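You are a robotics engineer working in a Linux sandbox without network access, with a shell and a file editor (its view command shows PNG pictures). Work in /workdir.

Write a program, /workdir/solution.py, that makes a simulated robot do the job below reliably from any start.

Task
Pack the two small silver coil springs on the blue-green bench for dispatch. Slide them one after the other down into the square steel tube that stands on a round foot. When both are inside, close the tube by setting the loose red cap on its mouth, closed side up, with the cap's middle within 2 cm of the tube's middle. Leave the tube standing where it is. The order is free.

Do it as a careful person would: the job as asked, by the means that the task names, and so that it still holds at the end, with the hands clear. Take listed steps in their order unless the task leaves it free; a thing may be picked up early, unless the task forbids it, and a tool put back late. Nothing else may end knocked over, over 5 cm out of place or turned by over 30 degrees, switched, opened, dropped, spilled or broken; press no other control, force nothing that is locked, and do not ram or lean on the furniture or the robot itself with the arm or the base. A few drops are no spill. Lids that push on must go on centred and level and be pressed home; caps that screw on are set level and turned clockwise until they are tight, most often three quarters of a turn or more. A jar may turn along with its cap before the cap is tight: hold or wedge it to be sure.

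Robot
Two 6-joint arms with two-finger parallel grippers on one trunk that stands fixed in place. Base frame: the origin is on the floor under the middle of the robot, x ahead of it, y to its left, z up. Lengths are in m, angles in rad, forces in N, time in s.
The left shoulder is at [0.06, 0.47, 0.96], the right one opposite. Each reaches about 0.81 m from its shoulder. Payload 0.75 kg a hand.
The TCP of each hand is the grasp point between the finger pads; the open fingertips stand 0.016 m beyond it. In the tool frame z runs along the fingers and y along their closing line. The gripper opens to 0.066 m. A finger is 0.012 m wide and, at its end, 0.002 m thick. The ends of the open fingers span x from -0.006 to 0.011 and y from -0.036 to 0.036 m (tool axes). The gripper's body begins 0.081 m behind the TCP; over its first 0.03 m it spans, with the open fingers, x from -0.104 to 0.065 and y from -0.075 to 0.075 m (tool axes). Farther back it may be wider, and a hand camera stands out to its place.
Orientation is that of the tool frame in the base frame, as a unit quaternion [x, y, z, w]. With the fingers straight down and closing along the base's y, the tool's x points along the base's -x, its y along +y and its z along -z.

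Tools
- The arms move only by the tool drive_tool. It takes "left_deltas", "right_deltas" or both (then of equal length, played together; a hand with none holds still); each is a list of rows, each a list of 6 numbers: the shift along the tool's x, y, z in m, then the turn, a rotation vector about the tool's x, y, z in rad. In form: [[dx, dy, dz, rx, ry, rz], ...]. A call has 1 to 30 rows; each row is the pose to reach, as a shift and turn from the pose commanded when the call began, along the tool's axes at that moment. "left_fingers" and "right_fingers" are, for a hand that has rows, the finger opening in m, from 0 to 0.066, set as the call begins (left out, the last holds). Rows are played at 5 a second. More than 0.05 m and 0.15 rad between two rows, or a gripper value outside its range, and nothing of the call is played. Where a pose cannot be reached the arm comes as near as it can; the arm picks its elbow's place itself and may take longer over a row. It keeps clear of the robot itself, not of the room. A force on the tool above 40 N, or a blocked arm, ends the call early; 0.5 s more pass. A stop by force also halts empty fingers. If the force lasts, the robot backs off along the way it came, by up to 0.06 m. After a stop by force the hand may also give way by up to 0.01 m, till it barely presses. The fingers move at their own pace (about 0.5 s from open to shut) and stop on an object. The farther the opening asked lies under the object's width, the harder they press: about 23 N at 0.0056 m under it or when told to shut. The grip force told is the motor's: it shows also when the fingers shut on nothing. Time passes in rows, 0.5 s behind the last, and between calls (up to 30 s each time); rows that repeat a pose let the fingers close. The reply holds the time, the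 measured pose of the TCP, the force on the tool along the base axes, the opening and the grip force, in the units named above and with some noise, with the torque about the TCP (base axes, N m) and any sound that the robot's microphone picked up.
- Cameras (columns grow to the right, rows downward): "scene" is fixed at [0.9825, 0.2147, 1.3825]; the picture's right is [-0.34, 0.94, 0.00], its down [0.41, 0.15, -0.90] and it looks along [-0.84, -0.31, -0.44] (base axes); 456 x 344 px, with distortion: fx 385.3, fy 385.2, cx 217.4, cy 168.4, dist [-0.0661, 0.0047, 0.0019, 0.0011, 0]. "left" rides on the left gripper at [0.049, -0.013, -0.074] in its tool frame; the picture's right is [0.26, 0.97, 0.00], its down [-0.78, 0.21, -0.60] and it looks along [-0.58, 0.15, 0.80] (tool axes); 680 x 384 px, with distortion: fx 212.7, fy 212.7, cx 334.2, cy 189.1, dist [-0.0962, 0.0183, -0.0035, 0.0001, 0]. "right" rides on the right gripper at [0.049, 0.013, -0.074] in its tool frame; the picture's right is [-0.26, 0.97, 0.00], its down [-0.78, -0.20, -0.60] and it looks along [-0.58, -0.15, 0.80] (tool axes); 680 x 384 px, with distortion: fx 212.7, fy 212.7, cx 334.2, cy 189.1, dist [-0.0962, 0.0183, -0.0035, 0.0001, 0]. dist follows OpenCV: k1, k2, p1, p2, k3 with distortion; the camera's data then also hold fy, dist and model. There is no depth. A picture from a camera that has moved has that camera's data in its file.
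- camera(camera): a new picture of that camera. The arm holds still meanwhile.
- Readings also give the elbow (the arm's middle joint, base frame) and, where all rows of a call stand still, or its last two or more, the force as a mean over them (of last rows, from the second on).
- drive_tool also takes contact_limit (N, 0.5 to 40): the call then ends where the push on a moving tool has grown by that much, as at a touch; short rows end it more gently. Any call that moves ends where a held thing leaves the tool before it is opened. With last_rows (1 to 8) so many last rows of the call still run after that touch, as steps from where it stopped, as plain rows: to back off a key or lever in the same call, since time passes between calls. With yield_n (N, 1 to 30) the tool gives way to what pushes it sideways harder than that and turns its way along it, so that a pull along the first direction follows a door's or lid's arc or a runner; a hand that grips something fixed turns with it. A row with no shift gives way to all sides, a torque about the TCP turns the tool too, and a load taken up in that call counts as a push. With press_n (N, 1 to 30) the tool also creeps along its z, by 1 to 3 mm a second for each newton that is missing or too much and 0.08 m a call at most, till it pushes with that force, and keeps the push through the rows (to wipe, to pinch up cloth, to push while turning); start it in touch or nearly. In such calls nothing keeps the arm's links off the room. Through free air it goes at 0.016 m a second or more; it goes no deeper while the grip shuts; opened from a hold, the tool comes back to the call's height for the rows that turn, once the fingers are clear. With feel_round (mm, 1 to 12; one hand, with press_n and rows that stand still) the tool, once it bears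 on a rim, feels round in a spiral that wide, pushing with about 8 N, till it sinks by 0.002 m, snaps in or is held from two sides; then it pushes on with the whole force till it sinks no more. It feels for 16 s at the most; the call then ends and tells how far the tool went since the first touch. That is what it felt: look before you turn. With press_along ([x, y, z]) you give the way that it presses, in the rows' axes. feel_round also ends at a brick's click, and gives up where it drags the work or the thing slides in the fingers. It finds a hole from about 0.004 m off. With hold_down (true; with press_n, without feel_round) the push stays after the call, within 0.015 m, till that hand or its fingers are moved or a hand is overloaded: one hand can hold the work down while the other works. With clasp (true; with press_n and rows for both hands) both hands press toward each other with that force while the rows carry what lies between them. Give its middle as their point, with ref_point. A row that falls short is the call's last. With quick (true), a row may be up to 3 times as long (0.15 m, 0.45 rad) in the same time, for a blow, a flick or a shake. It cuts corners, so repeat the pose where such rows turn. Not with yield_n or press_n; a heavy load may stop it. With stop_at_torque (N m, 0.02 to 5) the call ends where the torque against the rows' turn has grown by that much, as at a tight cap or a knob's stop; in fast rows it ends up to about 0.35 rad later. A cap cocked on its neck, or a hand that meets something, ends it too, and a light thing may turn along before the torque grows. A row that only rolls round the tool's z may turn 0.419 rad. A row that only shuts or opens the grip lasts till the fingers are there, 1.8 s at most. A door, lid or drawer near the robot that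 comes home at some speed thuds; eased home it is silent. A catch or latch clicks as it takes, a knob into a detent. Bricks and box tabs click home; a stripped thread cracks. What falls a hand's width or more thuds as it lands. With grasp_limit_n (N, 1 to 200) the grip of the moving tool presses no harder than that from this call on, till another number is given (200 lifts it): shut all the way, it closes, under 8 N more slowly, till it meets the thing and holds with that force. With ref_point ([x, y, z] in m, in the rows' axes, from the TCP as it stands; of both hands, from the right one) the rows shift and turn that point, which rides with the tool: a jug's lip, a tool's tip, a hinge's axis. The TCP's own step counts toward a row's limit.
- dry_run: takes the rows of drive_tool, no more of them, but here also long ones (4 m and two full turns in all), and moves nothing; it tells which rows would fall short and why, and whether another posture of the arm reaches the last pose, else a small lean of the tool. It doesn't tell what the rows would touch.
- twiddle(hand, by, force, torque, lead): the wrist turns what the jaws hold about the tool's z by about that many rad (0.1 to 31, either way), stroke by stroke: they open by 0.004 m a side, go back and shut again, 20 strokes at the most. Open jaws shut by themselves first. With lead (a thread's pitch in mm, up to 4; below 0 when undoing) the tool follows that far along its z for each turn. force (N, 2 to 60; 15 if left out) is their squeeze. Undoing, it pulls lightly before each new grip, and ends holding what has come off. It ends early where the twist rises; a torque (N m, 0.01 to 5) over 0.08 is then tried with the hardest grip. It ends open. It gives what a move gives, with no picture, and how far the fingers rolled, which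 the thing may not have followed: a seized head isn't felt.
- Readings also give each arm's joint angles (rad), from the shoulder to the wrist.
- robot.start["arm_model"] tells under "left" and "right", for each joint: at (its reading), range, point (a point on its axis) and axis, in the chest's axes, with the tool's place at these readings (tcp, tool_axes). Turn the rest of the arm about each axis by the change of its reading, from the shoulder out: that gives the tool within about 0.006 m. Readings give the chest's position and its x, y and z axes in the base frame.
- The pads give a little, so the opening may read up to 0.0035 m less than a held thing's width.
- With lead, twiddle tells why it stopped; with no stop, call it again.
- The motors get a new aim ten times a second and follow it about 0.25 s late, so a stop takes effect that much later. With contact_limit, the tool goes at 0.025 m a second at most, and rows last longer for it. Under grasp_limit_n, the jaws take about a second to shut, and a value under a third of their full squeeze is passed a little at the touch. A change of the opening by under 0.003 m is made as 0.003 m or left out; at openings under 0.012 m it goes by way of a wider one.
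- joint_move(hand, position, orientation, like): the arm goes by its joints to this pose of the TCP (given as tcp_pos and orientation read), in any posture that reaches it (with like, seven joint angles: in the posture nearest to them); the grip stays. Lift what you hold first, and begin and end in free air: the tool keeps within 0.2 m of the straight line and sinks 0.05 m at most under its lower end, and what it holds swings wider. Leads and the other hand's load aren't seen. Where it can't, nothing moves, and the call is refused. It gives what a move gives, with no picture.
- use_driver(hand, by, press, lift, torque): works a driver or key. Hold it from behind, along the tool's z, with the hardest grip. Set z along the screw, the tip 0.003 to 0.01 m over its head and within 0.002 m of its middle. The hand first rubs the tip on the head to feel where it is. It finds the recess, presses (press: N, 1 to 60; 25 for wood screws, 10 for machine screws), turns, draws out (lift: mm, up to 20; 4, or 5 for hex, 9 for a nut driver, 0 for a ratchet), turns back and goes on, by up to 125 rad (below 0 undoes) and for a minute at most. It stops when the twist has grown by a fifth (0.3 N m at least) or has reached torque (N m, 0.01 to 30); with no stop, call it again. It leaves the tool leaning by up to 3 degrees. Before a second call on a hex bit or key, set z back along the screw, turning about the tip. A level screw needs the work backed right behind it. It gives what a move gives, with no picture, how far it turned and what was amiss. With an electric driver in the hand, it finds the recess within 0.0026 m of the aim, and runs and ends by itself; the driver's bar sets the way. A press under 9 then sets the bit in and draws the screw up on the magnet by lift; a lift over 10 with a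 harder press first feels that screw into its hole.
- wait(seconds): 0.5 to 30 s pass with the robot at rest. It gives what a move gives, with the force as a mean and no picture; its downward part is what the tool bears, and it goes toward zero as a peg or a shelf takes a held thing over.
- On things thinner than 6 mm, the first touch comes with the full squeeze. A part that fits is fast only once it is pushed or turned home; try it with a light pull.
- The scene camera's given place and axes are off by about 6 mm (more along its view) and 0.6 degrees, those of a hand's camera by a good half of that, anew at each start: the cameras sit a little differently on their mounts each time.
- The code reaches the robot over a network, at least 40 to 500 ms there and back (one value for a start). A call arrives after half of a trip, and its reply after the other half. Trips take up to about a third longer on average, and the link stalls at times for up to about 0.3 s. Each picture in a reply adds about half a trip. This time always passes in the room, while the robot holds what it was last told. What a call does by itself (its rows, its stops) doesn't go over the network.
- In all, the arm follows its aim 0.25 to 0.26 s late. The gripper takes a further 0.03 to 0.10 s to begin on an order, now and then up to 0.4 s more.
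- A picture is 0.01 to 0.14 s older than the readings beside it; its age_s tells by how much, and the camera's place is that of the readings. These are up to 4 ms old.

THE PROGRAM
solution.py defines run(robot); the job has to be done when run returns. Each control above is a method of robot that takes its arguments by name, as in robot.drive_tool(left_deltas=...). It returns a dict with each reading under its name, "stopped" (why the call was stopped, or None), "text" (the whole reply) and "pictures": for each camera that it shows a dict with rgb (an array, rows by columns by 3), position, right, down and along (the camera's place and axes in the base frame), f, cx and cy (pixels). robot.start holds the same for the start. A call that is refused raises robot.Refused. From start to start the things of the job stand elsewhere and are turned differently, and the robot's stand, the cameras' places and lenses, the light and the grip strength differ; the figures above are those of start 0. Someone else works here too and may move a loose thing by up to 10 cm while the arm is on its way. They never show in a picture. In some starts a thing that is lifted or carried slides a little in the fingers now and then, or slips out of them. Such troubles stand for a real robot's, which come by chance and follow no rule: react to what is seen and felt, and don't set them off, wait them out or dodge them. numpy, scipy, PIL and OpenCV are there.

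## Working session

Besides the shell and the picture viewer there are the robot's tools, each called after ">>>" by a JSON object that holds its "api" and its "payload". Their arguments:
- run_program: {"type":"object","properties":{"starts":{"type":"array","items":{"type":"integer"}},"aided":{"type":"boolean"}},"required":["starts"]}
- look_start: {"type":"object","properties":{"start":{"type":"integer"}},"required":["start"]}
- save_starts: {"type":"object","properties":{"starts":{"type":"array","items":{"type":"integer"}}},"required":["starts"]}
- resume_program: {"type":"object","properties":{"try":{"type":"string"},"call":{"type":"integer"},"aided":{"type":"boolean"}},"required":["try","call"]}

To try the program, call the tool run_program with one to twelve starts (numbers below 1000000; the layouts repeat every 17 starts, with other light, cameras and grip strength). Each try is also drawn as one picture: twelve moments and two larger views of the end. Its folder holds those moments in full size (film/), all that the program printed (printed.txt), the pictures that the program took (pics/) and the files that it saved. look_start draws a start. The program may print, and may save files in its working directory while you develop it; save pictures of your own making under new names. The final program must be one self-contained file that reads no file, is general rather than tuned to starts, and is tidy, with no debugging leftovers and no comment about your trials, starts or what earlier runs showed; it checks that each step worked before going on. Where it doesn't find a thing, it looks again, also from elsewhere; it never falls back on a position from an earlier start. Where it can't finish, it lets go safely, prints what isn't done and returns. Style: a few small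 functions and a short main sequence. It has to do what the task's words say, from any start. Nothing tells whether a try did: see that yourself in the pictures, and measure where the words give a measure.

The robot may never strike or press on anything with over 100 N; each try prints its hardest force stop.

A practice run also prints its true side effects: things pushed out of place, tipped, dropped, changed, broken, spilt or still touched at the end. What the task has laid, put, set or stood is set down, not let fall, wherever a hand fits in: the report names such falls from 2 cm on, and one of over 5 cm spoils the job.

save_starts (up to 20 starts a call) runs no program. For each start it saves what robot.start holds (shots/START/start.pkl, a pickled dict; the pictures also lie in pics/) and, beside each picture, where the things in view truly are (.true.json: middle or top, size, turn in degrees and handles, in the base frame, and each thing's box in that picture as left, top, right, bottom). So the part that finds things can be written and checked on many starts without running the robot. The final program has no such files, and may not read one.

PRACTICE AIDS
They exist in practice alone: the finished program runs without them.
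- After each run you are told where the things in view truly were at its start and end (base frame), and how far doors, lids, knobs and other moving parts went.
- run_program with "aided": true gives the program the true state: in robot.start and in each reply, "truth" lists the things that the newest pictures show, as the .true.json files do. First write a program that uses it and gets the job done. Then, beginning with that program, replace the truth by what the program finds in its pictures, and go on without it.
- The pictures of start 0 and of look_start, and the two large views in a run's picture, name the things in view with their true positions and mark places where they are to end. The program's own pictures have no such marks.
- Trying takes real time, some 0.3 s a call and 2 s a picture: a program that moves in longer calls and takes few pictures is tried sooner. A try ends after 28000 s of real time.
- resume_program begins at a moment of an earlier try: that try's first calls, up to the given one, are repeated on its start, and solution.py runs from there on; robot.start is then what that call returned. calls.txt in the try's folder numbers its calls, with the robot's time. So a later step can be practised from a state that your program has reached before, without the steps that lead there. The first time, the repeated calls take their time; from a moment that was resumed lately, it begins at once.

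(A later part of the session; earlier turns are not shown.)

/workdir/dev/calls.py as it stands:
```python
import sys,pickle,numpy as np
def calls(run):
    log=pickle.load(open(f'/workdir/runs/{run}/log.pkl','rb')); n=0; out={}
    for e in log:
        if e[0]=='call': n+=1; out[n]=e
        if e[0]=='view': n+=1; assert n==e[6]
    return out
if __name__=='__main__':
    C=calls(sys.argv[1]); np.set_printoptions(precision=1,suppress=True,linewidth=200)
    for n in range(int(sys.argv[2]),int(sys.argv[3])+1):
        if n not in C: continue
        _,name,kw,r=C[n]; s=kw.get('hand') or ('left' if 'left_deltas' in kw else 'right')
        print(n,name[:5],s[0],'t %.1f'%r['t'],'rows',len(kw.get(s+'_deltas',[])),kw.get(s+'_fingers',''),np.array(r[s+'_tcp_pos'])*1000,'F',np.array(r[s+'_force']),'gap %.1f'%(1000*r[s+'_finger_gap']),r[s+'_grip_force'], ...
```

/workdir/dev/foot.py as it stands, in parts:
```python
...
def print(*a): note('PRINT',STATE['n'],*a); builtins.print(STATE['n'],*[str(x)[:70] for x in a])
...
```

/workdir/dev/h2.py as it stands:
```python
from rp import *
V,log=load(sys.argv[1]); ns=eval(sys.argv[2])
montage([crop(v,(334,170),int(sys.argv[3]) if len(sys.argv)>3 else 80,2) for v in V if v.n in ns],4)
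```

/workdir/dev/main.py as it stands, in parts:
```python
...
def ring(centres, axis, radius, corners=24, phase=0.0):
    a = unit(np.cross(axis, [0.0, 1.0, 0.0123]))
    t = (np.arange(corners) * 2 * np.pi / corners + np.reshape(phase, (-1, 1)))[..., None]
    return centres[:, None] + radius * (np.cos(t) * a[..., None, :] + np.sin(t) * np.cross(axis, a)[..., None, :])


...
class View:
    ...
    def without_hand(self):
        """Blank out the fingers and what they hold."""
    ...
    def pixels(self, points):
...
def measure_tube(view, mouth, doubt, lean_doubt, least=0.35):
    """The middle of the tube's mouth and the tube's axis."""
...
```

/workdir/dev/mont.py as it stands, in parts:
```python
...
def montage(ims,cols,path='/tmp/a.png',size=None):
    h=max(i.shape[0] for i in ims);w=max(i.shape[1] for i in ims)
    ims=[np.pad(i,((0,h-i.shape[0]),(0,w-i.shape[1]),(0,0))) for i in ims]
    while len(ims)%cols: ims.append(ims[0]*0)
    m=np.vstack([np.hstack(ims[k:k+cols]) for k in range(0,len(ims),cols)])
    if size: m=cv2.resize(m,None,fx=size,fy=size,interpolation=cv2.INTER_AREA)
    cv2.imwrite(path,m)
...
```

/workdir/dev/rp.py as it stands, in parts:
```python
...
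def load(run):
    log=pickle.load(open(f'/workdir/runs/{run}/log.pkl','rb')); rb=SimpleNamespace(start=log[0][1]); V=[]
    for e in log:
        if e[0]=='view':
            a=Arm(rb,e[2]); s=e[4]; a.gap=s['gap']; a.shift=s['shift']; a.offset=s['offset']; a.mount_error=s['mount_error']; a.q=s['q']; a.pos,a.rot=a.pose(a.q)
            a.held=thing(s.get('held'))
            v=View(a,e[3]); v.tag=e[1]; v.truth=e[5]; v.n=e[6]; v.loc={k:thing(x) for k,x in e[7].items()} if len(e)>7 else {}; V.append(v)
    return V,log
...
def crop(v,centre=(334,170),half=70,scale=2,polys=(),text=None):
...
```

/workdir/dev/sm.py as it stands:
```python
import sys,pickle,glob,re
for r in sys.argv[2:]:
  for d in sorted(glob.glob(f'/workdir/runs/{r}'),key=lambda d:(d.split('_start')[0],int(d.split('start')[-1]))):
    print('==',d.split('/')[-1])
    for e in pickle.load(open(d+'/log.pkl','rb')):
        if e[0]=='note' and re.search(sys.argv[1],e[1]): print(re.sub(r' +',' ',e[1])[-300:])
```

View /workdir/runs/011_start113/film.png

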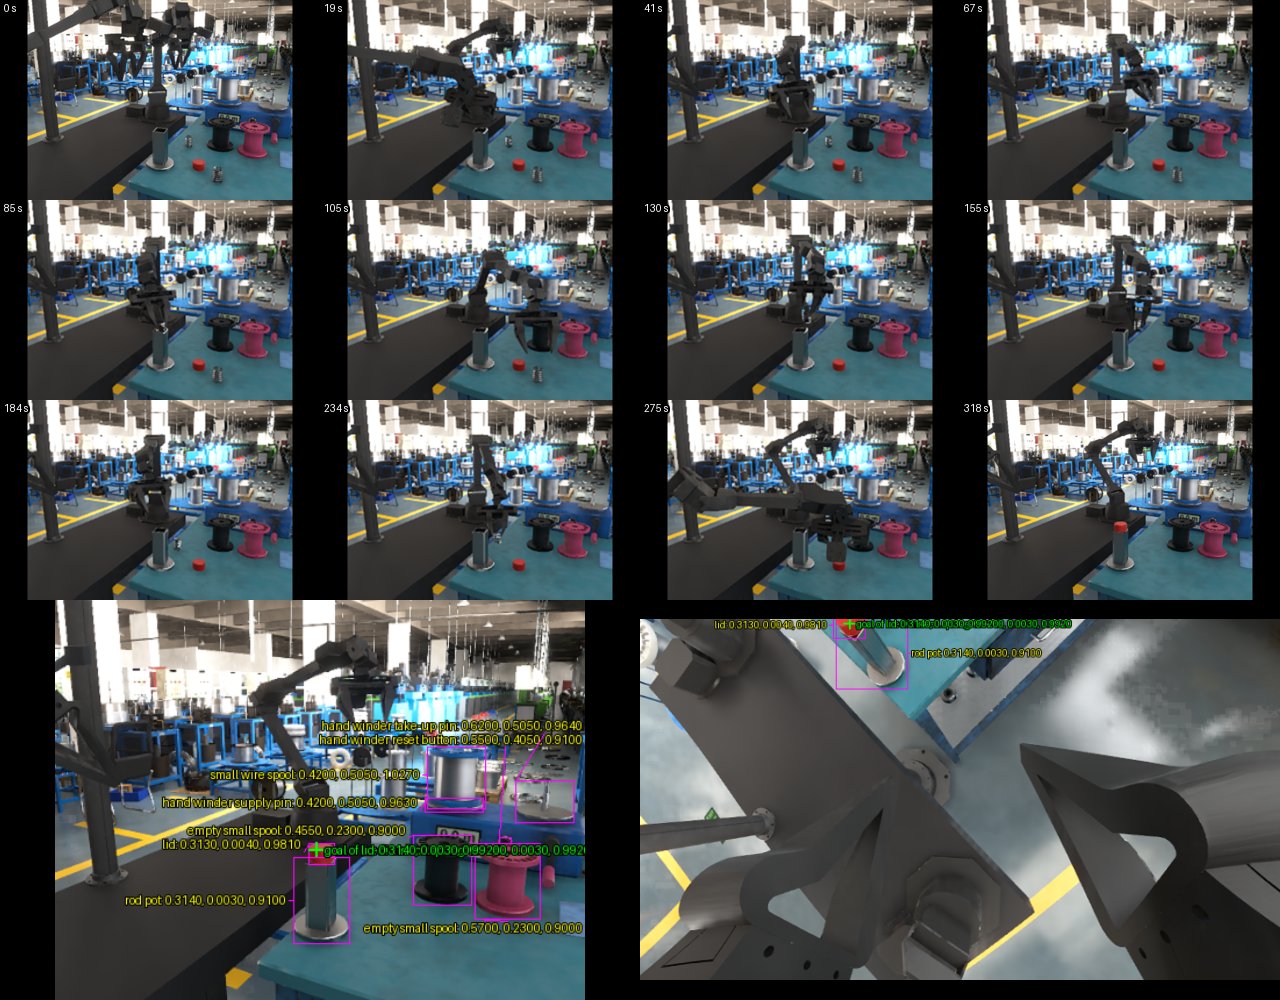

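```bash
cd /workdir/dev && python3 calls.py 011_start113 68 100; python3 sm.py '.' '011_start113' | awk '$2>=60 && $2<=90' | head -40; python3 h2.py 011_start113 '[69,73,75,77,84,88,146,148]' 70; cat ../runs/011_start113/calls.txt | sed -n 70,90p | cut -c1-100
```

```text
68 drive l t 110.4 rows 5  [495.7  -5.4 889. ] F [-7.9  8.5 -1.8] gap 65.8 0.2  []
70 drive l t 113.5 rows 2 0.0 [495.6  -6.6 889.6] F [ 3.9 -5.3  1.3] gap 26.9 18.9  []
71 drive l t 115.6 rows 7  [497.1  -8.7 915.7] F [ 6.4 -6.  -1.9] gap 26.9 18.6  []
72 drive l t 119.3 rows 15  [ 492.6   -5.4 1035.8] F [-2.8  1.3 -2.6] gap 26.9 18.3  []
73 drive l t 122.3 rows 11  [ 409.9  -39.1 1039. ] F [-13.1  14.7  -9.9] gap 26.9 18.6  []
75 drive l t 127.5 rows 19  [ 313.    93.9 1036.3] F [ 3.4 -5.3  2.7] gap 26.9 18.2  []
77 drive l t 130.2 rows 6  [ 312.8   44.9 1021.1] F [ 1.6 -1.3  0.3] gap 26.9 18.7  []
79 drive l t 132.9 rows 6  [ 309.5    4.4 1014. ] F [-6.9  9.8 -6.8] gap 26.9 18.3  []
80 drive l t 134.2 rows 3  [ 309.8    4.  1015. ] F [-3.9  6.6 -6. ] gap 26.9 18.6  []
81 drive l t 135.6 rows 3  [ 311.1    4.3 1014.7] F [-0.5  2.2 -2.1] gap 26.9 18.1  []
82 drive l t 137.0 rows 3  [ 310.2    3.2 1015.8] F [-0.3  0.8 -0.1] gap 26.9 18.1  []
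83 drive l t 138.3 rows 3  [ 311.     3.7 1015.4] F [ 0.1 -0.6  0.8] gap 26.9 18.9  []
85 drive l t 141.3 rows 7  [ 312.3    2.1 1000.8] F [ 2.  -1.   5.4] gap 26.9 16.0  []
86 drive l t 142.8 rows 4  [ 311.1    1.4 1038. ] F [-3.1  3.8 -5. ] gap 26.9 15.8  []
87 drive l t 146.3 rows 14  [ 413.9  -44.4 1040.7] F [-7.2  9.3 -5.4] gap 26.9 16.0  []
89 drive l t 150.9 rows 7  [ 401.5  -29.8 1073.3] F [ 16.6 -19.7   8.5] gap 26.9 15.8  []
90 joint l t 152.6 rows 0  [ 321.5  123.1 1062. ] F [ 12.6 -13.4   5.7] gap 26.9 15.8  []
91 drive l t 154.7 rows 7  [318.3 125.7 959.2] F [ 4.6 -5.3  2.5] gap 26.9 16.0  []
92 drive l t 156.9 rows 7  [318.7 127.8 915.3] F [ 6.6 -6.7  1.3] gap 26.9 15.6  []
93 drive l t 158.8 rows 6  [317.  127.  887.2] F [-0.8  2.1 -0.6] gap 26.9 15.9  []
94 drive l t 160.1 rows 2 0.0388 [318.1 126.8 887.2] F [ 0.5 -1.9 -0.1] gap 38.9 0.0  []
95 drive l t 162.3 rows 7  [321.1 121.8 928.6] F [ 3.9 -5.8 -0.3] gap 38.9 0.0  []
96 drive l t 163.6 rows 2 0.066 [321.8 122.6 928.3] F [ 3.5 -3.5 -0.4] gap 65.8 0.1  []
97 drive l t 165.7 rows 7  [321.8 120.7 958.2] F [ 1.1 -2.  -0.7] gap 65.8 0.1  []
98 drive l t 167.9 rows 7  [ 319.3  120.5 1077.4] F [-4.8  5.9 -6.1] gap 65.8 0.2  []
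99 joint l t 169.6 rows 0  [ 264.1  342.1 1167.7] F [ 7.1 -3.5  8.2] gap 65.8 0.0  []
100 joint l t 174.1 rows 0  [ 213.3  166.8 1142.1] F [ -0.5  10.6 -10.5] gap 65.8 0.0  []
 fit 63 inspect measure_fingertips 1.03 [-1.3 0.7 4.3] []
 fit 63 inspect fit_outline 0.65 [-2.9 -3.9 -0.3] [-0.7 0.6]
 fit 65 pick fit_outline 0.74 [0.8 0.3 2.1] [0.3 0.3]
 fit 67 pick fit_outline 0.76 [-0. 0. -0.1] [ 0.3 -0.5]
 fit 69 pick fit_outline 0.73 [ 0.2 -0.3 0.8] [-0.1 -0.4]
 fit 74 measure_held fit_outline 0.92 [-1.4 0.6 -0.3] [-0.9 -0. ]
 fit 76 sight_tube measure_tube 1.20 [310.8 -0.5 971.1] [54.2 -0.8 0.9]
 fit 78 sight_tube measure_tube 0.81 [310.9 -0. 968.2] [54.2 -0.1 -0.1]
 TRUE 84 slide_in spring [ 0. -1. 27.] tilt 3 tube [313. 4.]
PRINT 85 Trying again: the spring has met the rim
 fit 88 measure_held fit_outline 0.36 [-1.8 2.3 -2.1] [-3.2 -5.3]
 fit 88 measure_held fit_outline 0.38 [ 1.6 -10.1 -6.9] [-10.7 -9.6]
 fit 88 measure_held fit_outline 0.40 [ 1.2 -4.3 -3.4] [-12.6 7.1]
 fit 88 measure_held fit_outline 0.73 [-0.3 2.6 1. ] [ 2. -5.9]
 fit 88 measure_held fit_outline 0.66 [-0.7 7. -2.7] [-0.2 14. ]
 fit 88 measure_held fit_outline 0.24 [-2. 9.1 -1.8] [-0.9 -2.5]
PRINT 88 Trying again: there is no room to reach the tube in this grip
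PRINT 88 Looking again: there is no room to reach the tube in this grip
70 113.5 s drive_tool
71 115.6 s drive_tool
72 119.3 s drive_tool
73 122.3 s drive_tool
74 122.5 s camera
75 127.5 s drive_tool
76 127.8 s camera
77 130.2 s drive_tool
78 130.4 s camera
79 132.9 s drive_tool
80 134.2 s drive_tool
81 135.6 s drive_tool
82 137.0 s drive_tool
83 138.3 s drive_tool
84 138.5 s camera
85 141.3 s drive_tool
86 142.8 s drive_tool
87 146.3 s drive_tool
88 146.6 s camera
89 150.9 s drive_tool
90 152.6 s joint_move
```

View /tmp/a.png

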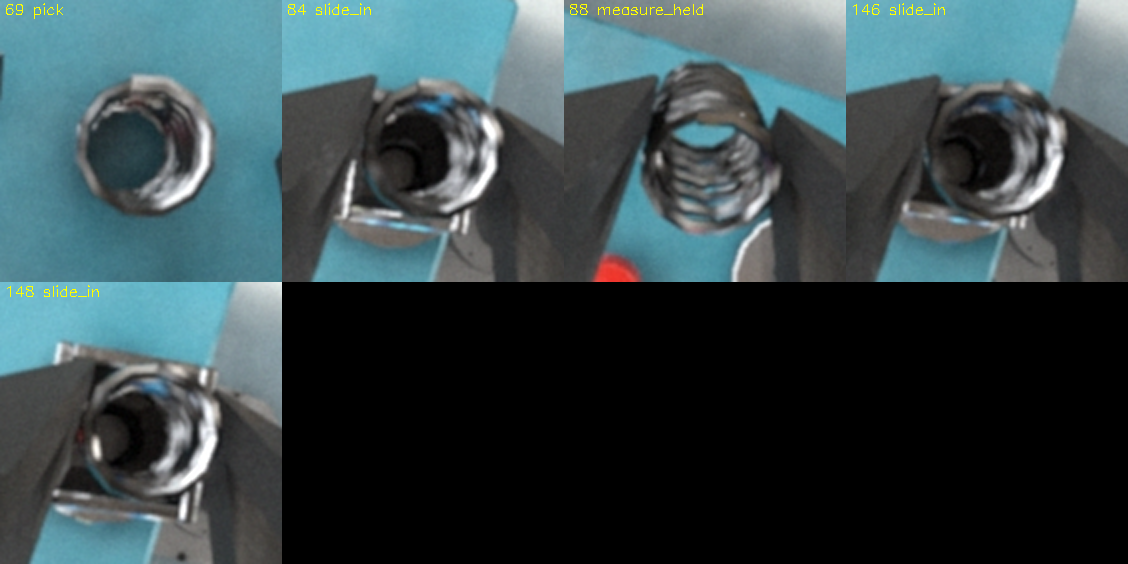

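>>> {"api": "run_program", "payload": {"starts": [200,201,202,203,204,205,206,207,209,210,211,213], "aided": true}}

```text
start 200: the program ran to its end; ended at 185 s after 124 calls; force stops 0; side effects: none; picture: runs/012_start200/film.png
truly, at the start (base frame, m): medium coil spring middle [0.294, 0.061, 0.87], turned 131.0 degrees; rod pot middle [0.358, -0.119, 0.91], turned -104.0 degrees; medium coil spring middle [0.504, -0.006, 0.87], turned 114.0 degrees; lid middle [0.43, -0.01, 0.861], turned 0.0 degrees; empty small spool middle [0.455, 0.18, 0.9], turned -134.0 degrees; empty small spool middle [0.57, 0.18, 0.9], turned -167.0 degrees; small wire spool middle [0.42, 0.455, 1.027], turned 102.0 degrees; hand winder supply pin middle [0.42, 0.455, 0.963], turned to 0.0 degrees (shut 0.0, open 360.0); hand winder reset button middle [0.55, 0.355, 0.91], slid to -0.0 (shut 0.0, open 0.004)
truly, at the end (base frame, m): rod pot middle [0.358, -0.12, 0.91], turned -104.0 degrees; lid middle [0.357, -0.121, 0.981], turned -6.0 degrees; small wire spool middle [0.42, 0.455, 1.027], turned 102.0 degrees; hand winder supply pin middle [0.42, 0.455, 0.963], turned to 0.0 degrees (shut 0.0, open 360.0); empty small spool middle [0.455, 0.18, 0.9], turned -134.0 degrees; hand winder reset button middle [0.55, 0.355, 0.91], slid to -0.0 (shut 0.0, open 0.004); hand winder take-up pin middle [0.62, 0.455, 0.964], turned to 0.0 degrees (shut 0.0, open 360.0); empty small spool middle [0.57, 0.18, 0.9], turned -167.0 degrees
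truly, parts that move: hand winder supply pin turns from 0 (shut) to 360 (open) degrees: 0 at the start, 0 to 0 on the way, 0 at the end; hand winder reset button slides from 0 (shut) to 4 (open) mm: -0 at the start, -0 to -0 on the way, -0 at the end; hand winder take-up pin turns from 0 (shut) to 360 (open) degrees: 0 at the start, 0 to 0 on the way, 0 at the end; hand winder crank handle turns from 0 (shut) to 360 (open) degrees: 0 at the start, 0 to 0 on the way, 0 at the end; setter bench shims drawer slides from 0 (shut) to 392 (open) mm: 0 at the start, 0 to 0 on the way, 0 at the end

start 201: the program ran to its end; ended at 198 s after 117 calls; force stops 0; side effects: none; picture: runs/012_start201/film.png
truly, at the start (base frame, m): medium coil spring middle [0.345, 0.164, 0.87], turned 79.0 degrees; rod pot middle [0.314, -0.009, 0.91], turned 27.0 degrees; medium coil spring middle [0.592, -0.06, 0.87], turned 178.0 degrees; lid middle [0.43, 0.04, 0.861], turned 0.0 degrees; empty small spool middle [0.455, 0.23, 0.9], turned -134.0 degrees; empty small spool middle [0.57, 0.23, 0.9], turned -167.0 degrees; small wire spool middle [0.42, 0.505, 1.027], turned 102.0 degrees; hand winder supply pin middle [0.42, 0.505, 0.963], turned to 0.0 degrees (shut 0.0, open 360.0); hand winder reset button middle [0.55, 0.405, 0.91], slid to -0.0 (shut 0.0, open 0.004)
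truly, at the end (base frame, m): rod pot middle [0.314, -0.009, 0.91], turned 27.0 degrees; lid middle [0.313, -0.009, 0.981], turned -20.0 degrees; small wire spool middle [0.42, 0.505, 1.027], turned 102.0 degrees; hand winder supply pin middle [0.42, 0.505, 0.963], turned to 0.0 degrees (shut 0.0, open 360.0); empty small spool middle [0.455, 0.23, 0.9], turned -134.0 degrees; hand winder reset button middle [0.55, 0.405, 0.91], slid to -0.0 (shut 0.0, open 0.004); empty small spool middle [0.57, 0.23, 0.9], turned -167.0 degrees; hand winder take-up pin middle [0.62, 0.505, 0.964], turned to 0.0 degrees (shut 0.0, open 360.0)
truly, parts that move: hand winder supply pin turns from 0 (shut) to 360 (open) degrees: 0 at the start, 0 to 0 on the way, 0 at the end; hand winder reset button slides from 0 (shut) to 4 (open) mm: -0 at the start, -0 to -0 on the way, -0 at the end; hand winder take-up pin turns from 0 (shut) to 360 (open) degrees: 0 at the start, 0 to 0 on the way, 0 at the end; hand winder crank handle turns from 0 (shut) to 360 (open) degrees: 0 at the start, 0 to 0 on the way, 0 at the end; setter bench shims drawer slides from 0 (shut) to 392 (open) mm: 0 at the start, 0 to 0 on the way, 0 at the end

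start 202: the program ran to its end; ended at 188 s after 117 calls; force stops 0; side effects: none; picture: runs/012_start202/film.png
truly, at the start (base frame, m): medium coil spring middle [0.435, 0.126, 0.87], turned 54.0 degrees; rod pot middle [0.371, -0.066, 0.91], turned -122.0 degrees; medium coil spring middle [0.572, -0.072, 0.87], turned -28.0 degrees; lid middle [0.48, 0.04, 0.861], turned 0.0 degrees; empty small spool middle [0.505, 0.23, 0.9], turned -134.0 degrees
truly, at the end (base frame, m): rod pot middle [0.371, -0.066, 0.91], turned -122.0 degrees; lid middle [0.372, -0.066, 0.981], turned -22.0 degrees; small wire spool middle [0.47, 0.505, 1.027], turned 102.0 degrees; hand winder supply pin middle [0.47, 0.505, 0.963], turned to 0.0 degrees (shut 0.0, open 360.0); empty small spool middle [0.505, 0.23, 0.9], turned -134.0 degrees; hand winder reset button middle [0.6, 0.405, 0.91], slid to -0.0 (shut 0.0, open 0.004)
truly, parts that move: hand winder supply pin turns from 0 (shut) to 360 (open) degrees: 0 at the start, 0 to 0 on the way, 0 at the end; hand winder reset button slides from 0 (shut) to 4 (open) mm: -0 at the start, -0 to -0 on the way, -0 at the end; hand winder crank handle turns from 0 (shut) to 360 (open) degrees: 0 at the start, 0 to 0 on the way, 0 at the end; hand winder take-up pin turns from 0 (shut) to 360 (open) degrees: 0 at the start, 0 to 0 on the way, 0 at the end; setter bench shims drawer slides from 0 (shut) to 392 (open) mm: 0 at the start, 0 to 0 on the way, 0 at the end

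start 203: the program ran to its end; ended at 180 s after 118 calls; force stops 0; side effects: none; picture: runs/012_start203/film.png
truly, at the start (base frame, m): medium coil spring middle [0.34, 0.136, 0.87], turned 79.0 degrees; rod pot middle [0.344, -0.117, 0.91], turned -112.0 degrees; medium coil spring middle [0.557, -0.102, 0.87], turned -159.0 degrees; lid middle [0.43, -0.01, 0.861], turned 0.0 degrees; empty small spool middle [0.455, 0.18, 0.9], turned -134.0 degrees; empty small spool middle [0.57, 0.18, 0.9], turned -167.0 degrees; small wire spool middle [0.42, 0.455, 1.027], turned 102.0 degrees; hand winder supply pin middle [0.42, 0.455, 0.963], turned to 0.0 degrees (shut 0.0, open 360.0)
truly, at the end (base frame, m): rod pot middle [0.344, -0.118, 0.91], turned -112.0 degrees; lid middle [0.344, -0.116, 0.981], turned -13.0 degrees; small wire spool middle [0.42, 0.455, 1.027], turned 102.0 degrees; empty small spool middle [0.455, 0.18, 0.9], turned -134.0 degrees; empty small spool middle [0.57, 0.18, 0.9], turned -167.0 degrees
truly, parts that move: hand winder supply pin turns from 0 (shut) to 360 (open) degrees: 0 at the start, 0 to 0 on the way, 0 at the end; hand winder take-up pin turns from 0 (shut) to 360 (open) degrees: 0 at the start, 0 to 0 on the way, 0 at the end; hand winder reset button slides from 0 (shut) to 4 (open) mm: -0 at the start, -0 to -0 on the way, -0 at the end; hand winder crank handle turns from 0 (shut) to 360 (open) degrees: 0 at the start, 0 to 0 on the way, 0 at the end; setter bench shims drawer slides from 0 (shut) to 392 (open) mm: 0 at the start, 0 to 0 on the way, 0 at the end

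start 204: the program ran to its end; ended at 173 s after 117 calls; force stops 0; side effects: none; picture: runs/012_start204/film.png
truly, at the start (base frame, m): medium coil spring middle [0.465, 0.117, 0.87], turned -85.0 degrees; rod pot middle [0.365, -0.013, 0.91], turned -165.0 degrees; medium coil spring middle [0.545, -0.079, 0.87], turned 84.0 degrees; lid middle [0.48, 0.04, 0.861], turned 0.0 degrees; empty small spool middle [0.505, 0.23, 0.9], turned -134.0 degrees; small wire spool middle [0.47, 0.505, 1.027], turned 102.0 degrees; empty small spool middle [0.62, 0.23, 0.9], turned -167.0 degrees; hand winder supply pin middle [0.47, 0.505, 0.963], turned to 0.0 degrees (shut 0.0, open 360.0)
truly, at the end (base frame, m): rod pot middle [0.365, -0.013, 0.91], turned -165.0 degrees; lid middle [0.364, -0.014, 0.981], turned -20.0 degrees; small wire spool middle [0.47, 0.505, 1.027], turned 102.0 degrees; hand winder supply pin middle [0.47, 0.505, 0.963], turned to 0.0 degrees (shut 0.0, open 360.0); empty small spool middle [0.505, 0.23, 0.9], turned -134.0 degrees; hand winder reset button middle [0.6, 0.405, 0.91], slid to -0.0 (shut 0.0, open 0.004); empty small spool middle [0.62, 0.23, 0.9], turned -167.0 degrees
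truly, parts that move: hand winder supply pin turns from 0 (shut) to 360 (open) degrees: 0 at the start, 0 to 0 on the way, 0 at the end; hand winder reset button slides from 0 (shut) to 4 (open) mm: -0 at the start, -0 to -0 on the way, -0 at the end; hand winder crank handle turns from 0 (shut) to 360 (open) degrees: 0 at the start, 0 to 0 on the way, 0 at the end; setter bench shims drawer slides from 0 (shut) to 392 (open) mm: 0 at the start, 0 to 0 on the way, 0 at the end

start 205: the program ran to its end; ended at 194 s after 117 calls; force stops 0; side effects: none; picture: runs/012_start205/film.png
truly, at the start (base frame, m): medium coil spring middle [0.502, 0.092, 0.87], turned -168.0 degrees; rod pot middle [0.429, 0.0, 0.91], turned 79.0 degrees; medium coil spring middle [0.543, -0.038, 0.87], turned -153.0 degrees; lid middle [0.53, 0.04, 0.861], turned 0.0 degrees; empty small spool middle [0.555, 0.23, 0.9], turned -134.0 degrees
truly, at the end (base frame, m): rod pot middle [0.43, 0.0, 0.91], turned 79.0 degrees; lid middle [0.43, 0.0, 0.981], turned -9.0 degrees; small wire spool middle [0.52, 0.505, 1.027], turned 102.0 degrees; hand winder supply pin middle [0.52, 0.505, 0.963], turned to 0.0 degrees (shut 0.0, open 360.0); empty small spool middle [0.555, 0.23, 0.9], turned -134.0 degrees
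truly, parts that move: hand winder supply pin turns from 0 (shut) to 360 (open) degrees: 0 at the start, 0 to 0 on the way, 0 at the end; hand winder reset button slides from 0 (shut) to 4 (open) mm: -0 at the start, -0 to -0 on the way, -0 at the end; hand winder crank handle turns from 0 (shut) to 360 (open) degrees: 0 at the start, 0 to 0 on the way, 0 at the end

start 206: the program ran to its end; ended at 110 s after 72 calls; force stops 0; side effects: rawspring is still touched; picture: runs/012_start206/film.png
truly, at the start (base frame, m): medium coil spring middle [0.33, 0.166, 0.87], turned 71.0 degrees; rod pot middle [0.393, -0.02, 0.91], turned -41.0 degrees; medium coil spring middle [0.607, 0.014, 0.87], turned 153.0 degrees; lid middle [0.43, 0.09, 0.861], turned 0.0 degrees; empty small spool middle [0.455, 0.28, 0.9], turned -134.0 degrees; empty small spool middle [0.57, 0.28, 0.9], turned -167.0 degrees
truly, at the end (base frame, m): medium coil spring middle [0.485, 0.057, 1.047], turned 51.0 degrees; rod pot middle [0.393, -0.02, 0.91], turned -41.0 degrees; medium coil spring middle [0.607, 0.014, 0.87], turned 153.0 degrees; lid middle [0.43, 0.09, 0.861], turned 0.0 degrees; empty small spool middle [0.455, 0.28, 0.9], turned -134.0 degrees; empty small spool middle [0.57, 0.28, 0.9], turned -167.0 degrees; rag middle [0.717, 0.279, 0.851], its own corners [[0.664, 0.21, 0.851], [0.772, 0.218, 0.851], [0.769, 0.346, 0.851], [0.661, 0.338, 0.851]], 100% lying open; hand winder reset button middle [0.55, 0.455, 0.91], slid to -0.0 (shut 0.0, open 0.004); hand winder crank handle middle [0.64, 0.425, 0.891], turned to 0.0 degrees (shut 0.0, open 360.0)
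truly, parts that move: hand winder supply pin turns from 0 (shut) to 360 (open) degrees: 0 at the start, 0 to 0 on the way, 0 at the end; hand winder reset button slides from 0 (shut) to 4 (open) mm: -0 at the start, -0 to -0 on the way, -0 at the end; hand winder crank handle turns from 0 (shut) to 360 (open) degrees: 0 at the start, 0 to 0 on the way, 0 at the end
59 Trying again: the spring has not gone down the tube
62 Trying again: there is no room to reach the tube in this grip
62 Looking again: there is no room to reach the tube in this grip
63 Looking again: it found no way there; nothing moved
63 Looking again: it found no way there; nothing moved
63 Looking again: it found no way there; nothing moved
63 Looking again: it found no way there; nothing moved
63 Looking again: it found no way there; nothing moved
63 Looking again: it found no way there; nothing moved
63 Looking again: it found no way there; nothing moved
63 Not done: the cap is not on the tube, and 0 of 2 springs were seen to go in.

start 207: the program ran to its end; ended at 179 s after 118 calls; force stops 0; side effects: none; picture: runs/012_start207/film.png
truly, at the start (base frame, m): medium coil spring middle [0.332, 0.101, 0.87], turned 29.0 degrees; rod pot middle [0.364, -0.104, 0.91], turned 158.0 degrees; medium coil spring middle [0.587, -0.037, 0.87], turned 121.0 degrees; lid middle [0.43, -0.01, 0.861], turned 0.0 degrees; empty small spool middle [0.455, 0.18, 0.9], turned -134.0 degrees; empty small spool middle [0.57, 0.18, 0.9], turned -167.0 degrees; small wire spool middle [0.42, 0.455, 1.027], turned 102.0 degrees; hand winder supply pin middle [0.42, 0.455, 0.963], turned to 0.0 degrees (shut 0.0, open 360.0)
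truly, at the end (base frame, m): rod pot middle [0.364, -0.104, 0.91], turned 159.0 degrees; lid middle [0.364, -0.104, 0.981], turned -5.0 degrees; small wire spool middle [0.42, 0.455, 1.027], turned 102.0 degrees; hand winder supply pin middle [0.42, 0.455, 0.963], turned to 0.0 degrees (shut 0.0, open 360.0); empty small spool middle [0.455, 0.18, 0.9], turned -134.0 degrees; hand winder reset button middle [0.55, 0.355, 0.91], slid to -0.0 (shut 0.0, open 0.004); hand winder take-up pin middle [0.62, 0.455, 0.964], turned to 0.0 degrees (shut 0.0, open 360.0); empty small spool middle [0.57, 0.18, 0.9], turned -167.0 degrees
truly, parts that move: hand winder supply pin turns from 0 (shut) to 360 (open) degrees: 0 at the start, 0 to 0 on the way, 0 at the end; hand winder reset button slides from 0 (shut) to 4 (open) mm: -0 at the start, -0 to -0 on the way, -0 at the end; hand winder take-up pin turns from 0 (shut) to 360 (open) degrees: 0 at the start, 0 to 0 on the way, 0 at the end; hand winder crank handle turns from 0 (shut) to 360 (open) degrees: 0 at the start, 0 to 0 on the way, 0 at the end

start 209: the program ran to its end; ended at 215 s after 121 calls; force stops 0; side effects: none; picture: runs/012_start209/film.png
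truly, at the start (base frame, m): medium coil spring middle [0.435, 0.048, 0.87], turned -178.0 degrees; rod pot middle [0.438, -0.057, 0.91], turned -111.0 degrees; medium coil spring middle [0.665, -0.108, 0.87], turned -35.0 degrees; lid middle [0.53, -0.01, 0.861], turned 0.0 degrees; empty small spool middle [0.555, 0.18, 0.9], turned -134.0 degrees
truly, at the end (base frame, m): rod pot middle [0.438, -0.057, 0.91], turned -111.0 degrees; lid middle [0.439, -0.056, 0.981], turned -2.0 degrees; small wire spool middle [0.52, 0.455, 1.027], turned 102.0 degrees; hand winder supply pin middle [0.52, 0.455, 0.963], turned to 0.0 degrees (shut 0.0, open 360.0); empty small spool middle [0.555, 0.18, 0.9], turned -134.0 degrees
truly, parts that move: hand winder supply pin turns from 0 (shut) to 360 (open) degrees: 0 at the start, 0 to 0 on the way, 0 at the end; hand winder reset button slides from 0 (shut) to 4 (open) mm: -0 at the start, -0 to -0 on the way, -0 at the end; hand winder crank handle turns from 0 (shut) to 360 (open) degrees: 0 at the start, 0 to 0 on the way, 0 at the end; setter bench shims drawer slides from 0 (shut) to 392 (open) mm: 0 at the start, 0 to 0 on the way, 0 at the end

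start 210: the program ran to its end; ended at 181 s after 113 calls; force stops 0; side effects: none; picture: runs/012_start210/film.png
truly, at the start (base frame, m): medium coil spring middle [0.376, 0.202, 0.87], turned -175.0 degrees; rod pot middle [0.42, -0.063, 0.91], turned 37.0 degrees; medium coil spring middle [0.55, 0.019, 0.87], turned 77.0 degrees; lid middle [0.48, 0.04, 0.861], turned 0.0 degrees; empty small spool middle [0.505, 0.23, 0.9], turned -134.0 degrees; small wire spool middle [0.47, 0.505, 1.027], turned 102.0 degrees; hand winder supply pin middle [0.47, 0.505, 0.963], turned to 0.0 degrees (shut 0.0, open 360.0); empty small spool middle [0.62, 0.23, 0.9], turned -167.0 degrees; hand winder reset button middle [0.6, 0.405, 0.91], slid to -0.0 (shut 0.0, open 0.004)
truly, at the end (base frame, m): rod pot middle [0.42, -0.063, 0.91], turned 37.0 degrees; lid middle [0.42, -0.063, 0.981], turned -12.0 degrees; small wire spool middle [0.47, 0.505, 1.027], turned 102.0 degrees; hand winder supply pin middle [0.47, 0.505, 0.963], turned to 0.0 degrees (shut 0.0, open 360.0); empty small spool middle [0.505, 0.23, 0.9], turned -134.0 degrees
truly, parts that move: hand winder supply pin turns from 0 (shut) to 360 (open) degrees: 0 at the start, 0 to 0 on the way, 0 at the end; hand winder reset button slides from 0 (shut) to 4 (open) mm: -0 at the start, -0 to -0 on the way, -0 at the end; hand winder crank handle turns from 0 (shut) to 360 (open) degrees: 0 at the start, 0 to 0 on the way, 0 at the end; setter bench shims drawer slides from 0 (shut) to 392 (open) mm: 0 at the start, 0 to 0 on the way, 0 at the end

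start 211: the program ran to its end; ended at 192 s after 117 calls; force stops 0; side effects: none; picture: runs/012_start211/film.png
truly, at the start (base frame, m): medium coil spring middle [0.504, 0.144, 0.87], turned -109.0 degrees; rod pot middle [0.436, -0.024, 0.91], turned -13.0 degrees; medium coil spring middle [0.609, 0.012, 0.87], turned -114.0 degrees; lid middle [0.53, 0.09, 0.861], turned 0.0 degrees; empty small spool middle [0.555, 0.28, 0.9], turned -134.0 degrees
truly, at the end (base frame, m): rod pot middle [0.436, -0.024, 0.91], turned -13.0 degrees; lid middle [0.437, -0.024, 0.981], turned -6.0 degrees; empty small spool middle [0.555, 0.28, 0.9], turned -134.0 degrees
truly, parts that move: hand winder supply pin turns from 0 (shut) to 360 (open) degrees: 0 at the start, 0 to 0 on the way, 0 at the end; hand winder crank handle turns from 0 (shut) to 360 (open) degrees: 0 at the start, 0 to 0 on the way, 0 at the end; setter bench shims drawer slides from 0 (shut) to 392 (open) mm: 0 at the start, 0 to 0 on the way, 0 at the end

start 213: the program ran to its end; ended at 233 s after 128 calls; force stops 0; side effects: none; picture: runs/012_start213/film.png
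truly, at the start (base frame, m): medium coil spring middle [0.399, 0.039, 0.87], turned 151.0 degrees; rod pot middle [0.37, -0.063, 0.91], turned -179.0 degrees; medium coil spring middle [0.598, -0.069, 0.87], turned 99.0 degrees; lid middle [0.48, 0.04, 0.861], turned 0.0 degrees; empty small spool middle [0.505, 0.23, 0.9], turned -134.0 degrees
truly, at the end (base frame, m): rod pot middle [0.368, -0.065, 0.91], turned -179.0 degrees; lid middle [0.368, -0.063, 0.981], turned -27.0 degrees; hand winder supply pin middle [0.47, 0.505, 0.963], turned to 0.0 degrees (shut 0.0, open 360.0); empty small spool middle [0.505, 0.23, 0.9], turned -134.0 degrees; hand winder reset button middle [0.6, 0.405, 0.91], slid to -0.0 (shut 0.0, open 0.004)
truly, parts that move: hand winder supply pin turns from 0 (shut) to 360 (open) degrees: 0 at the start, 0 to 0 on the way, 0 at the end; hand winder reset button slides from 0 (shut) to 4 (open) mm: -0 at the start, -0 to -0 on the way, -0 at the end; hand winder crank handle turns from 0 (shut) to 360 (open) degrees: 0 at the start, 0 to 0 on the way, 0 at the end; setter bench shims drawer slides from 0 (shut) to 392 (open) mm: 0 at the start, 0 to 0 on the way, 0 at the end
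81 Trying again: the spring has met the rim
```

```bash
cd /workdir/dev && python3 sm.py 'TRUE|plan|scene|STOP|SOUND|PRINT|Trace|fit (4|5|6)' '012_start206'; python3 calls.py 012_start206 38 72; python3 h2.py 012_start206 '[39,44,46,48,52,54,58,62]' 70
```

```text
== 012_start206
scene 28 [394.9 -23.3 970. ] [array([612., 12.]), array([332., 168.]), array([430., 88.])] full False packed 0
plan spring left pitch 35 q5 -2.06 stretch 0.314 gap 30 full False
 fit 42 measure_held fit_outline 0.81 [-0.3 0.9 -0.8] [-0.6 -0.4]
 fit 44 sight_tube measure_tube 1.18 [391.3 -26.9 972.9] [ 3.1 -1. 1.5]
 fit 46 sight_tube measure_tube 0.67 [391.9 -20.7 978.2] [ 2.9 -0. 0. ]
 TRUE 51 slide_in spring [-1. 5. 36.] tilt 3 tube [393. -20.]
 TRUE 53 slide_in spring [ 0. 3. 20.] tilt 3 tube [393. -20.]
 TRUE 57 slide_in spring [ 1. -7. 10.] tilt 36 tube [393. -20.]
 fit 57 slide_in measure_tube 0.81 [393.5 -20.8 982.3] [4.6 0.5 0.5]
PRINT 59 Trying again: the spring has not gone down the tube
 fit 62 measure_held fit_outline 0.36 [ 2.3 -7.8 -2.4] [-8.6 18.3]
 fit 62 measure_held fit_outline 0.25 [-23. -3.6 4.5] [-0.1 1.3]
 fit 62 measure_held fit_outline 0.56 [ 2.7 -15.3 -8. ] [-6.7 8.1]
 fit 62 measure_held fit_outline 0.40 [ 2.5 -10.2 -2. ] [-5.4 -5.2]
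 fit 62 measure_held fit_outline 0.40 [ 1.5 -0.7 -5.7] [-13.7 -5. ]
 fit 62 measure_held fit_outline 0.29 [-1.1 1.5 -7.6] [1.7 7.2]
PRINT 62 Trying again: there is no room to reach the tube in this grip
PRINT 62 Looking again: there is no room to reach the tube in this grip
plan down [301.1 57. 891.6] pitch 55 q5 1.12 stretch 0.435 gap 7
PRINT 63 Looking again: it found no way there; nothing moved
plan down [301.1 57. 891.6] pitch 55 q5 1.12 stretch 0.435 gap 7
PRINT 63 Looking again: it found no way there; nothing moved
plan down [301.1 57. 891.6] pitch 55 q5 1.12 stretch 0.435 gap 7
PRINT 63 Looking again: it found no way there; nothing moved
plan down [301.1 57. 891.6] pitch 55 q5 1.12 stretch 0.435 gap 7
PRINT 63 Looking again: it found no way there; nothing moved
plan down [301.1 57. 891.6] pitch 55 q5 1.12 stretch 0.435 gap 7
PRINT 63 Looking again: it found no way there; nothing moved
plan down [301.1 57. 891.6] pitch 55 q5 1.12 stretch 0.435 gap 7
PRINT 63 Looking again: it found no way there; nothing moved
plan down [301.1 57. 891.6] pitch 55 q5 1.12 stretch 0.435 gap 7
PRINT 63 Looking again: it found no way there; nothing moved
plan down [301.1 57. 891.6] pitch 55 q5 1.12 stretch 0.435 gap 7
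plan down [301.1 57. 891.6] pitch 55 q5 1.12 stretch 0.435 gap 7
PRINT 63 Not done: the cap is not on the tube, and 0 of 2 springs were seen to go in.
38 drive l t 61.1 rows 2 0.0 [328.1 166.3 881.5] F [ 2.1 -5.   0.2] gap 26.9 17.0  []
39 drive l t 63.2 rows 7  [331.2 164.2 910.4] F [ 2.9 -2.4 -1.9] gap 26.9 17.7  []
40 drive l t 65.3 rows 7  [ 332.7  170.4 1030.1] F [ 1.5 -1.5  1.4] gap 26.9 17.6  []
41 drive l t 70.3 rows 22  [ 500.   70. 1028.] F [-18.4  12.2  -8. ] gap 26.9 17.1  []
43 drive l t 74.5 rows 14  [ 384.    77.  1018.7] F [ 0.8 -2.1 -1.4] gap 26.9 17.6  []
45 drive l t 77.0 rows 6  [ 387.7   26.  1009.6] F [-0.4 -0.1 -0.5] gap 26.9 17.8  []
47 drive l t 79.4 rows 5  [ 393.3  -10.  1015. ] F [-10.4  11.6  -5.9] gap 26.9 17.8  []
48 drive l t 80.7 rows 3  [ 394.7   -8.7 1015.7] F [-6.9  8.1 -5.7] gap 26.9 17.0  []
49 drive l t 82.0 rows 3  [ 394.6   -8.6 1015.6] F [-2.   1.  -2.2] gap 26.9 17.5  []
50 drive l t 83.3 rows 3  [ 394.1   -7.4 1014.8] F [ 6.  -7.1  3.4] gap 26.9 17.8  []
52 drive l t 85.6 rows 7  [395.2  -9.9 999.5] F [-4.2  3.3 -0.6] gap 26.9 17.9  []
54 drive l t 87.5 rows 2 0.0388 [394.9 -10.1 999.6] F [ 0.4 -1.   0.4] gap 38.8 0.2  []
55 drive l t 89.6 rows 7  [ 392.9   -6.3 1034.5] F [ 0.4 -0.7 -1.6] gap 38.8 0.0  []
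56 drive l t 90.9 rows 2 0.066 [ 393.9   -7.2 1035. ] F [  9.2 -11.3   5.5] gap 65.8 0.1  []
58 drive l t 93.4 rows 6  [ 396.2   -9.8 1000.6] F [ 1.9 -2.4  1.8] gap 65.8 0.1  []
59 drive l t 95.9 rows 2 0.0 [ 396.   -10.1 1000.8] F [ 0.4 -1.6  0.4] gap 25.2 17.1  []
60 drive l t 97.3 rows 4  [ 396.6   -9.5 1025.4] F [-5.9  6.1 -5.1] gap 25.0 17.4  []
61 drive l t 101.0 rows 15  [ 499.3   62.7 1032.9] F [-1.1  1.2 -0.9] gap 25.0 17.8  []
63 drive l t 106.1 rows 7  [ 485.    72.8 1067.9] F [ 16.5 -11.7   7.5] gap 25.0 17.5  []
```

View /tmp/a.png

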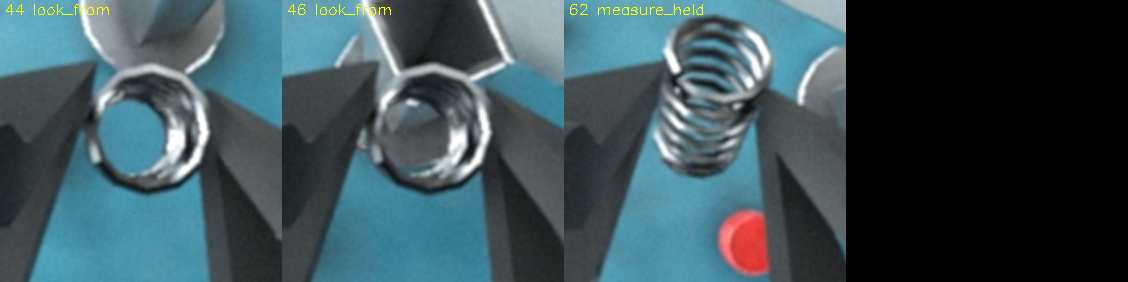

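```bash
cd /workdir/dev && cat > h17.py <<'E'
from rp import *
V,log=load(sys.argv[1]); ns=eval(sys.argv[2]); ims=[]
for v in V:
    if v.n in ns:
        v.without_hand(); m0=v.loc['mouth']
        S={}; _s=main.search
        def s2(score,g,sp):
            x,f=_s(score,g,sp); S.update(x=x,f=f,score=score); return x,f
        main.search=s2
        near=v.n==max(ns)
        m,ax=measure_tube(v,m0,0.003 if near else 0.01,0.005 if near else 0.03,least=0); main.search=_s
        x=S['x']; print(v.n,m0*1000,m*1000,np.degrees(x[3:]),S['f'])
        polys=[v.pixels(ring(m[None],ax[None],h*2**.5,4,x[3])) for h in (.016,.02)]+[v.pixels(ring((m-.118*ax)[None],ax[None],.0445))]
        ims.append(crop(v,v.pixels(m),80,4,polys))
        t=np.nan_to_num(v.light,nan=0.5); c=v.pixels(m)
        im=cv2.resize(cv2.getRectSubPix(t,(161,161),tuple(map(float,np.round(c)))),None,fx=4,fy=4); ims.append(cv2.cvtColor(np.uint8(im*255),cv2.COLOR_GRAY2BGR))
montage(ims,2)
E
python3 h17.py 012_start206 '[44,46]'
```

```text
44 [394.9 -23.3 970. ] [391.3 -26.9 972.9] [ 3.1 -1.   1.5] 1.1808439362153205
46 [390.4 -25.4 970.2] [391.9 -20.7 978.2] [ 2.9 -0.   0. ] 0.6667198673115622
```

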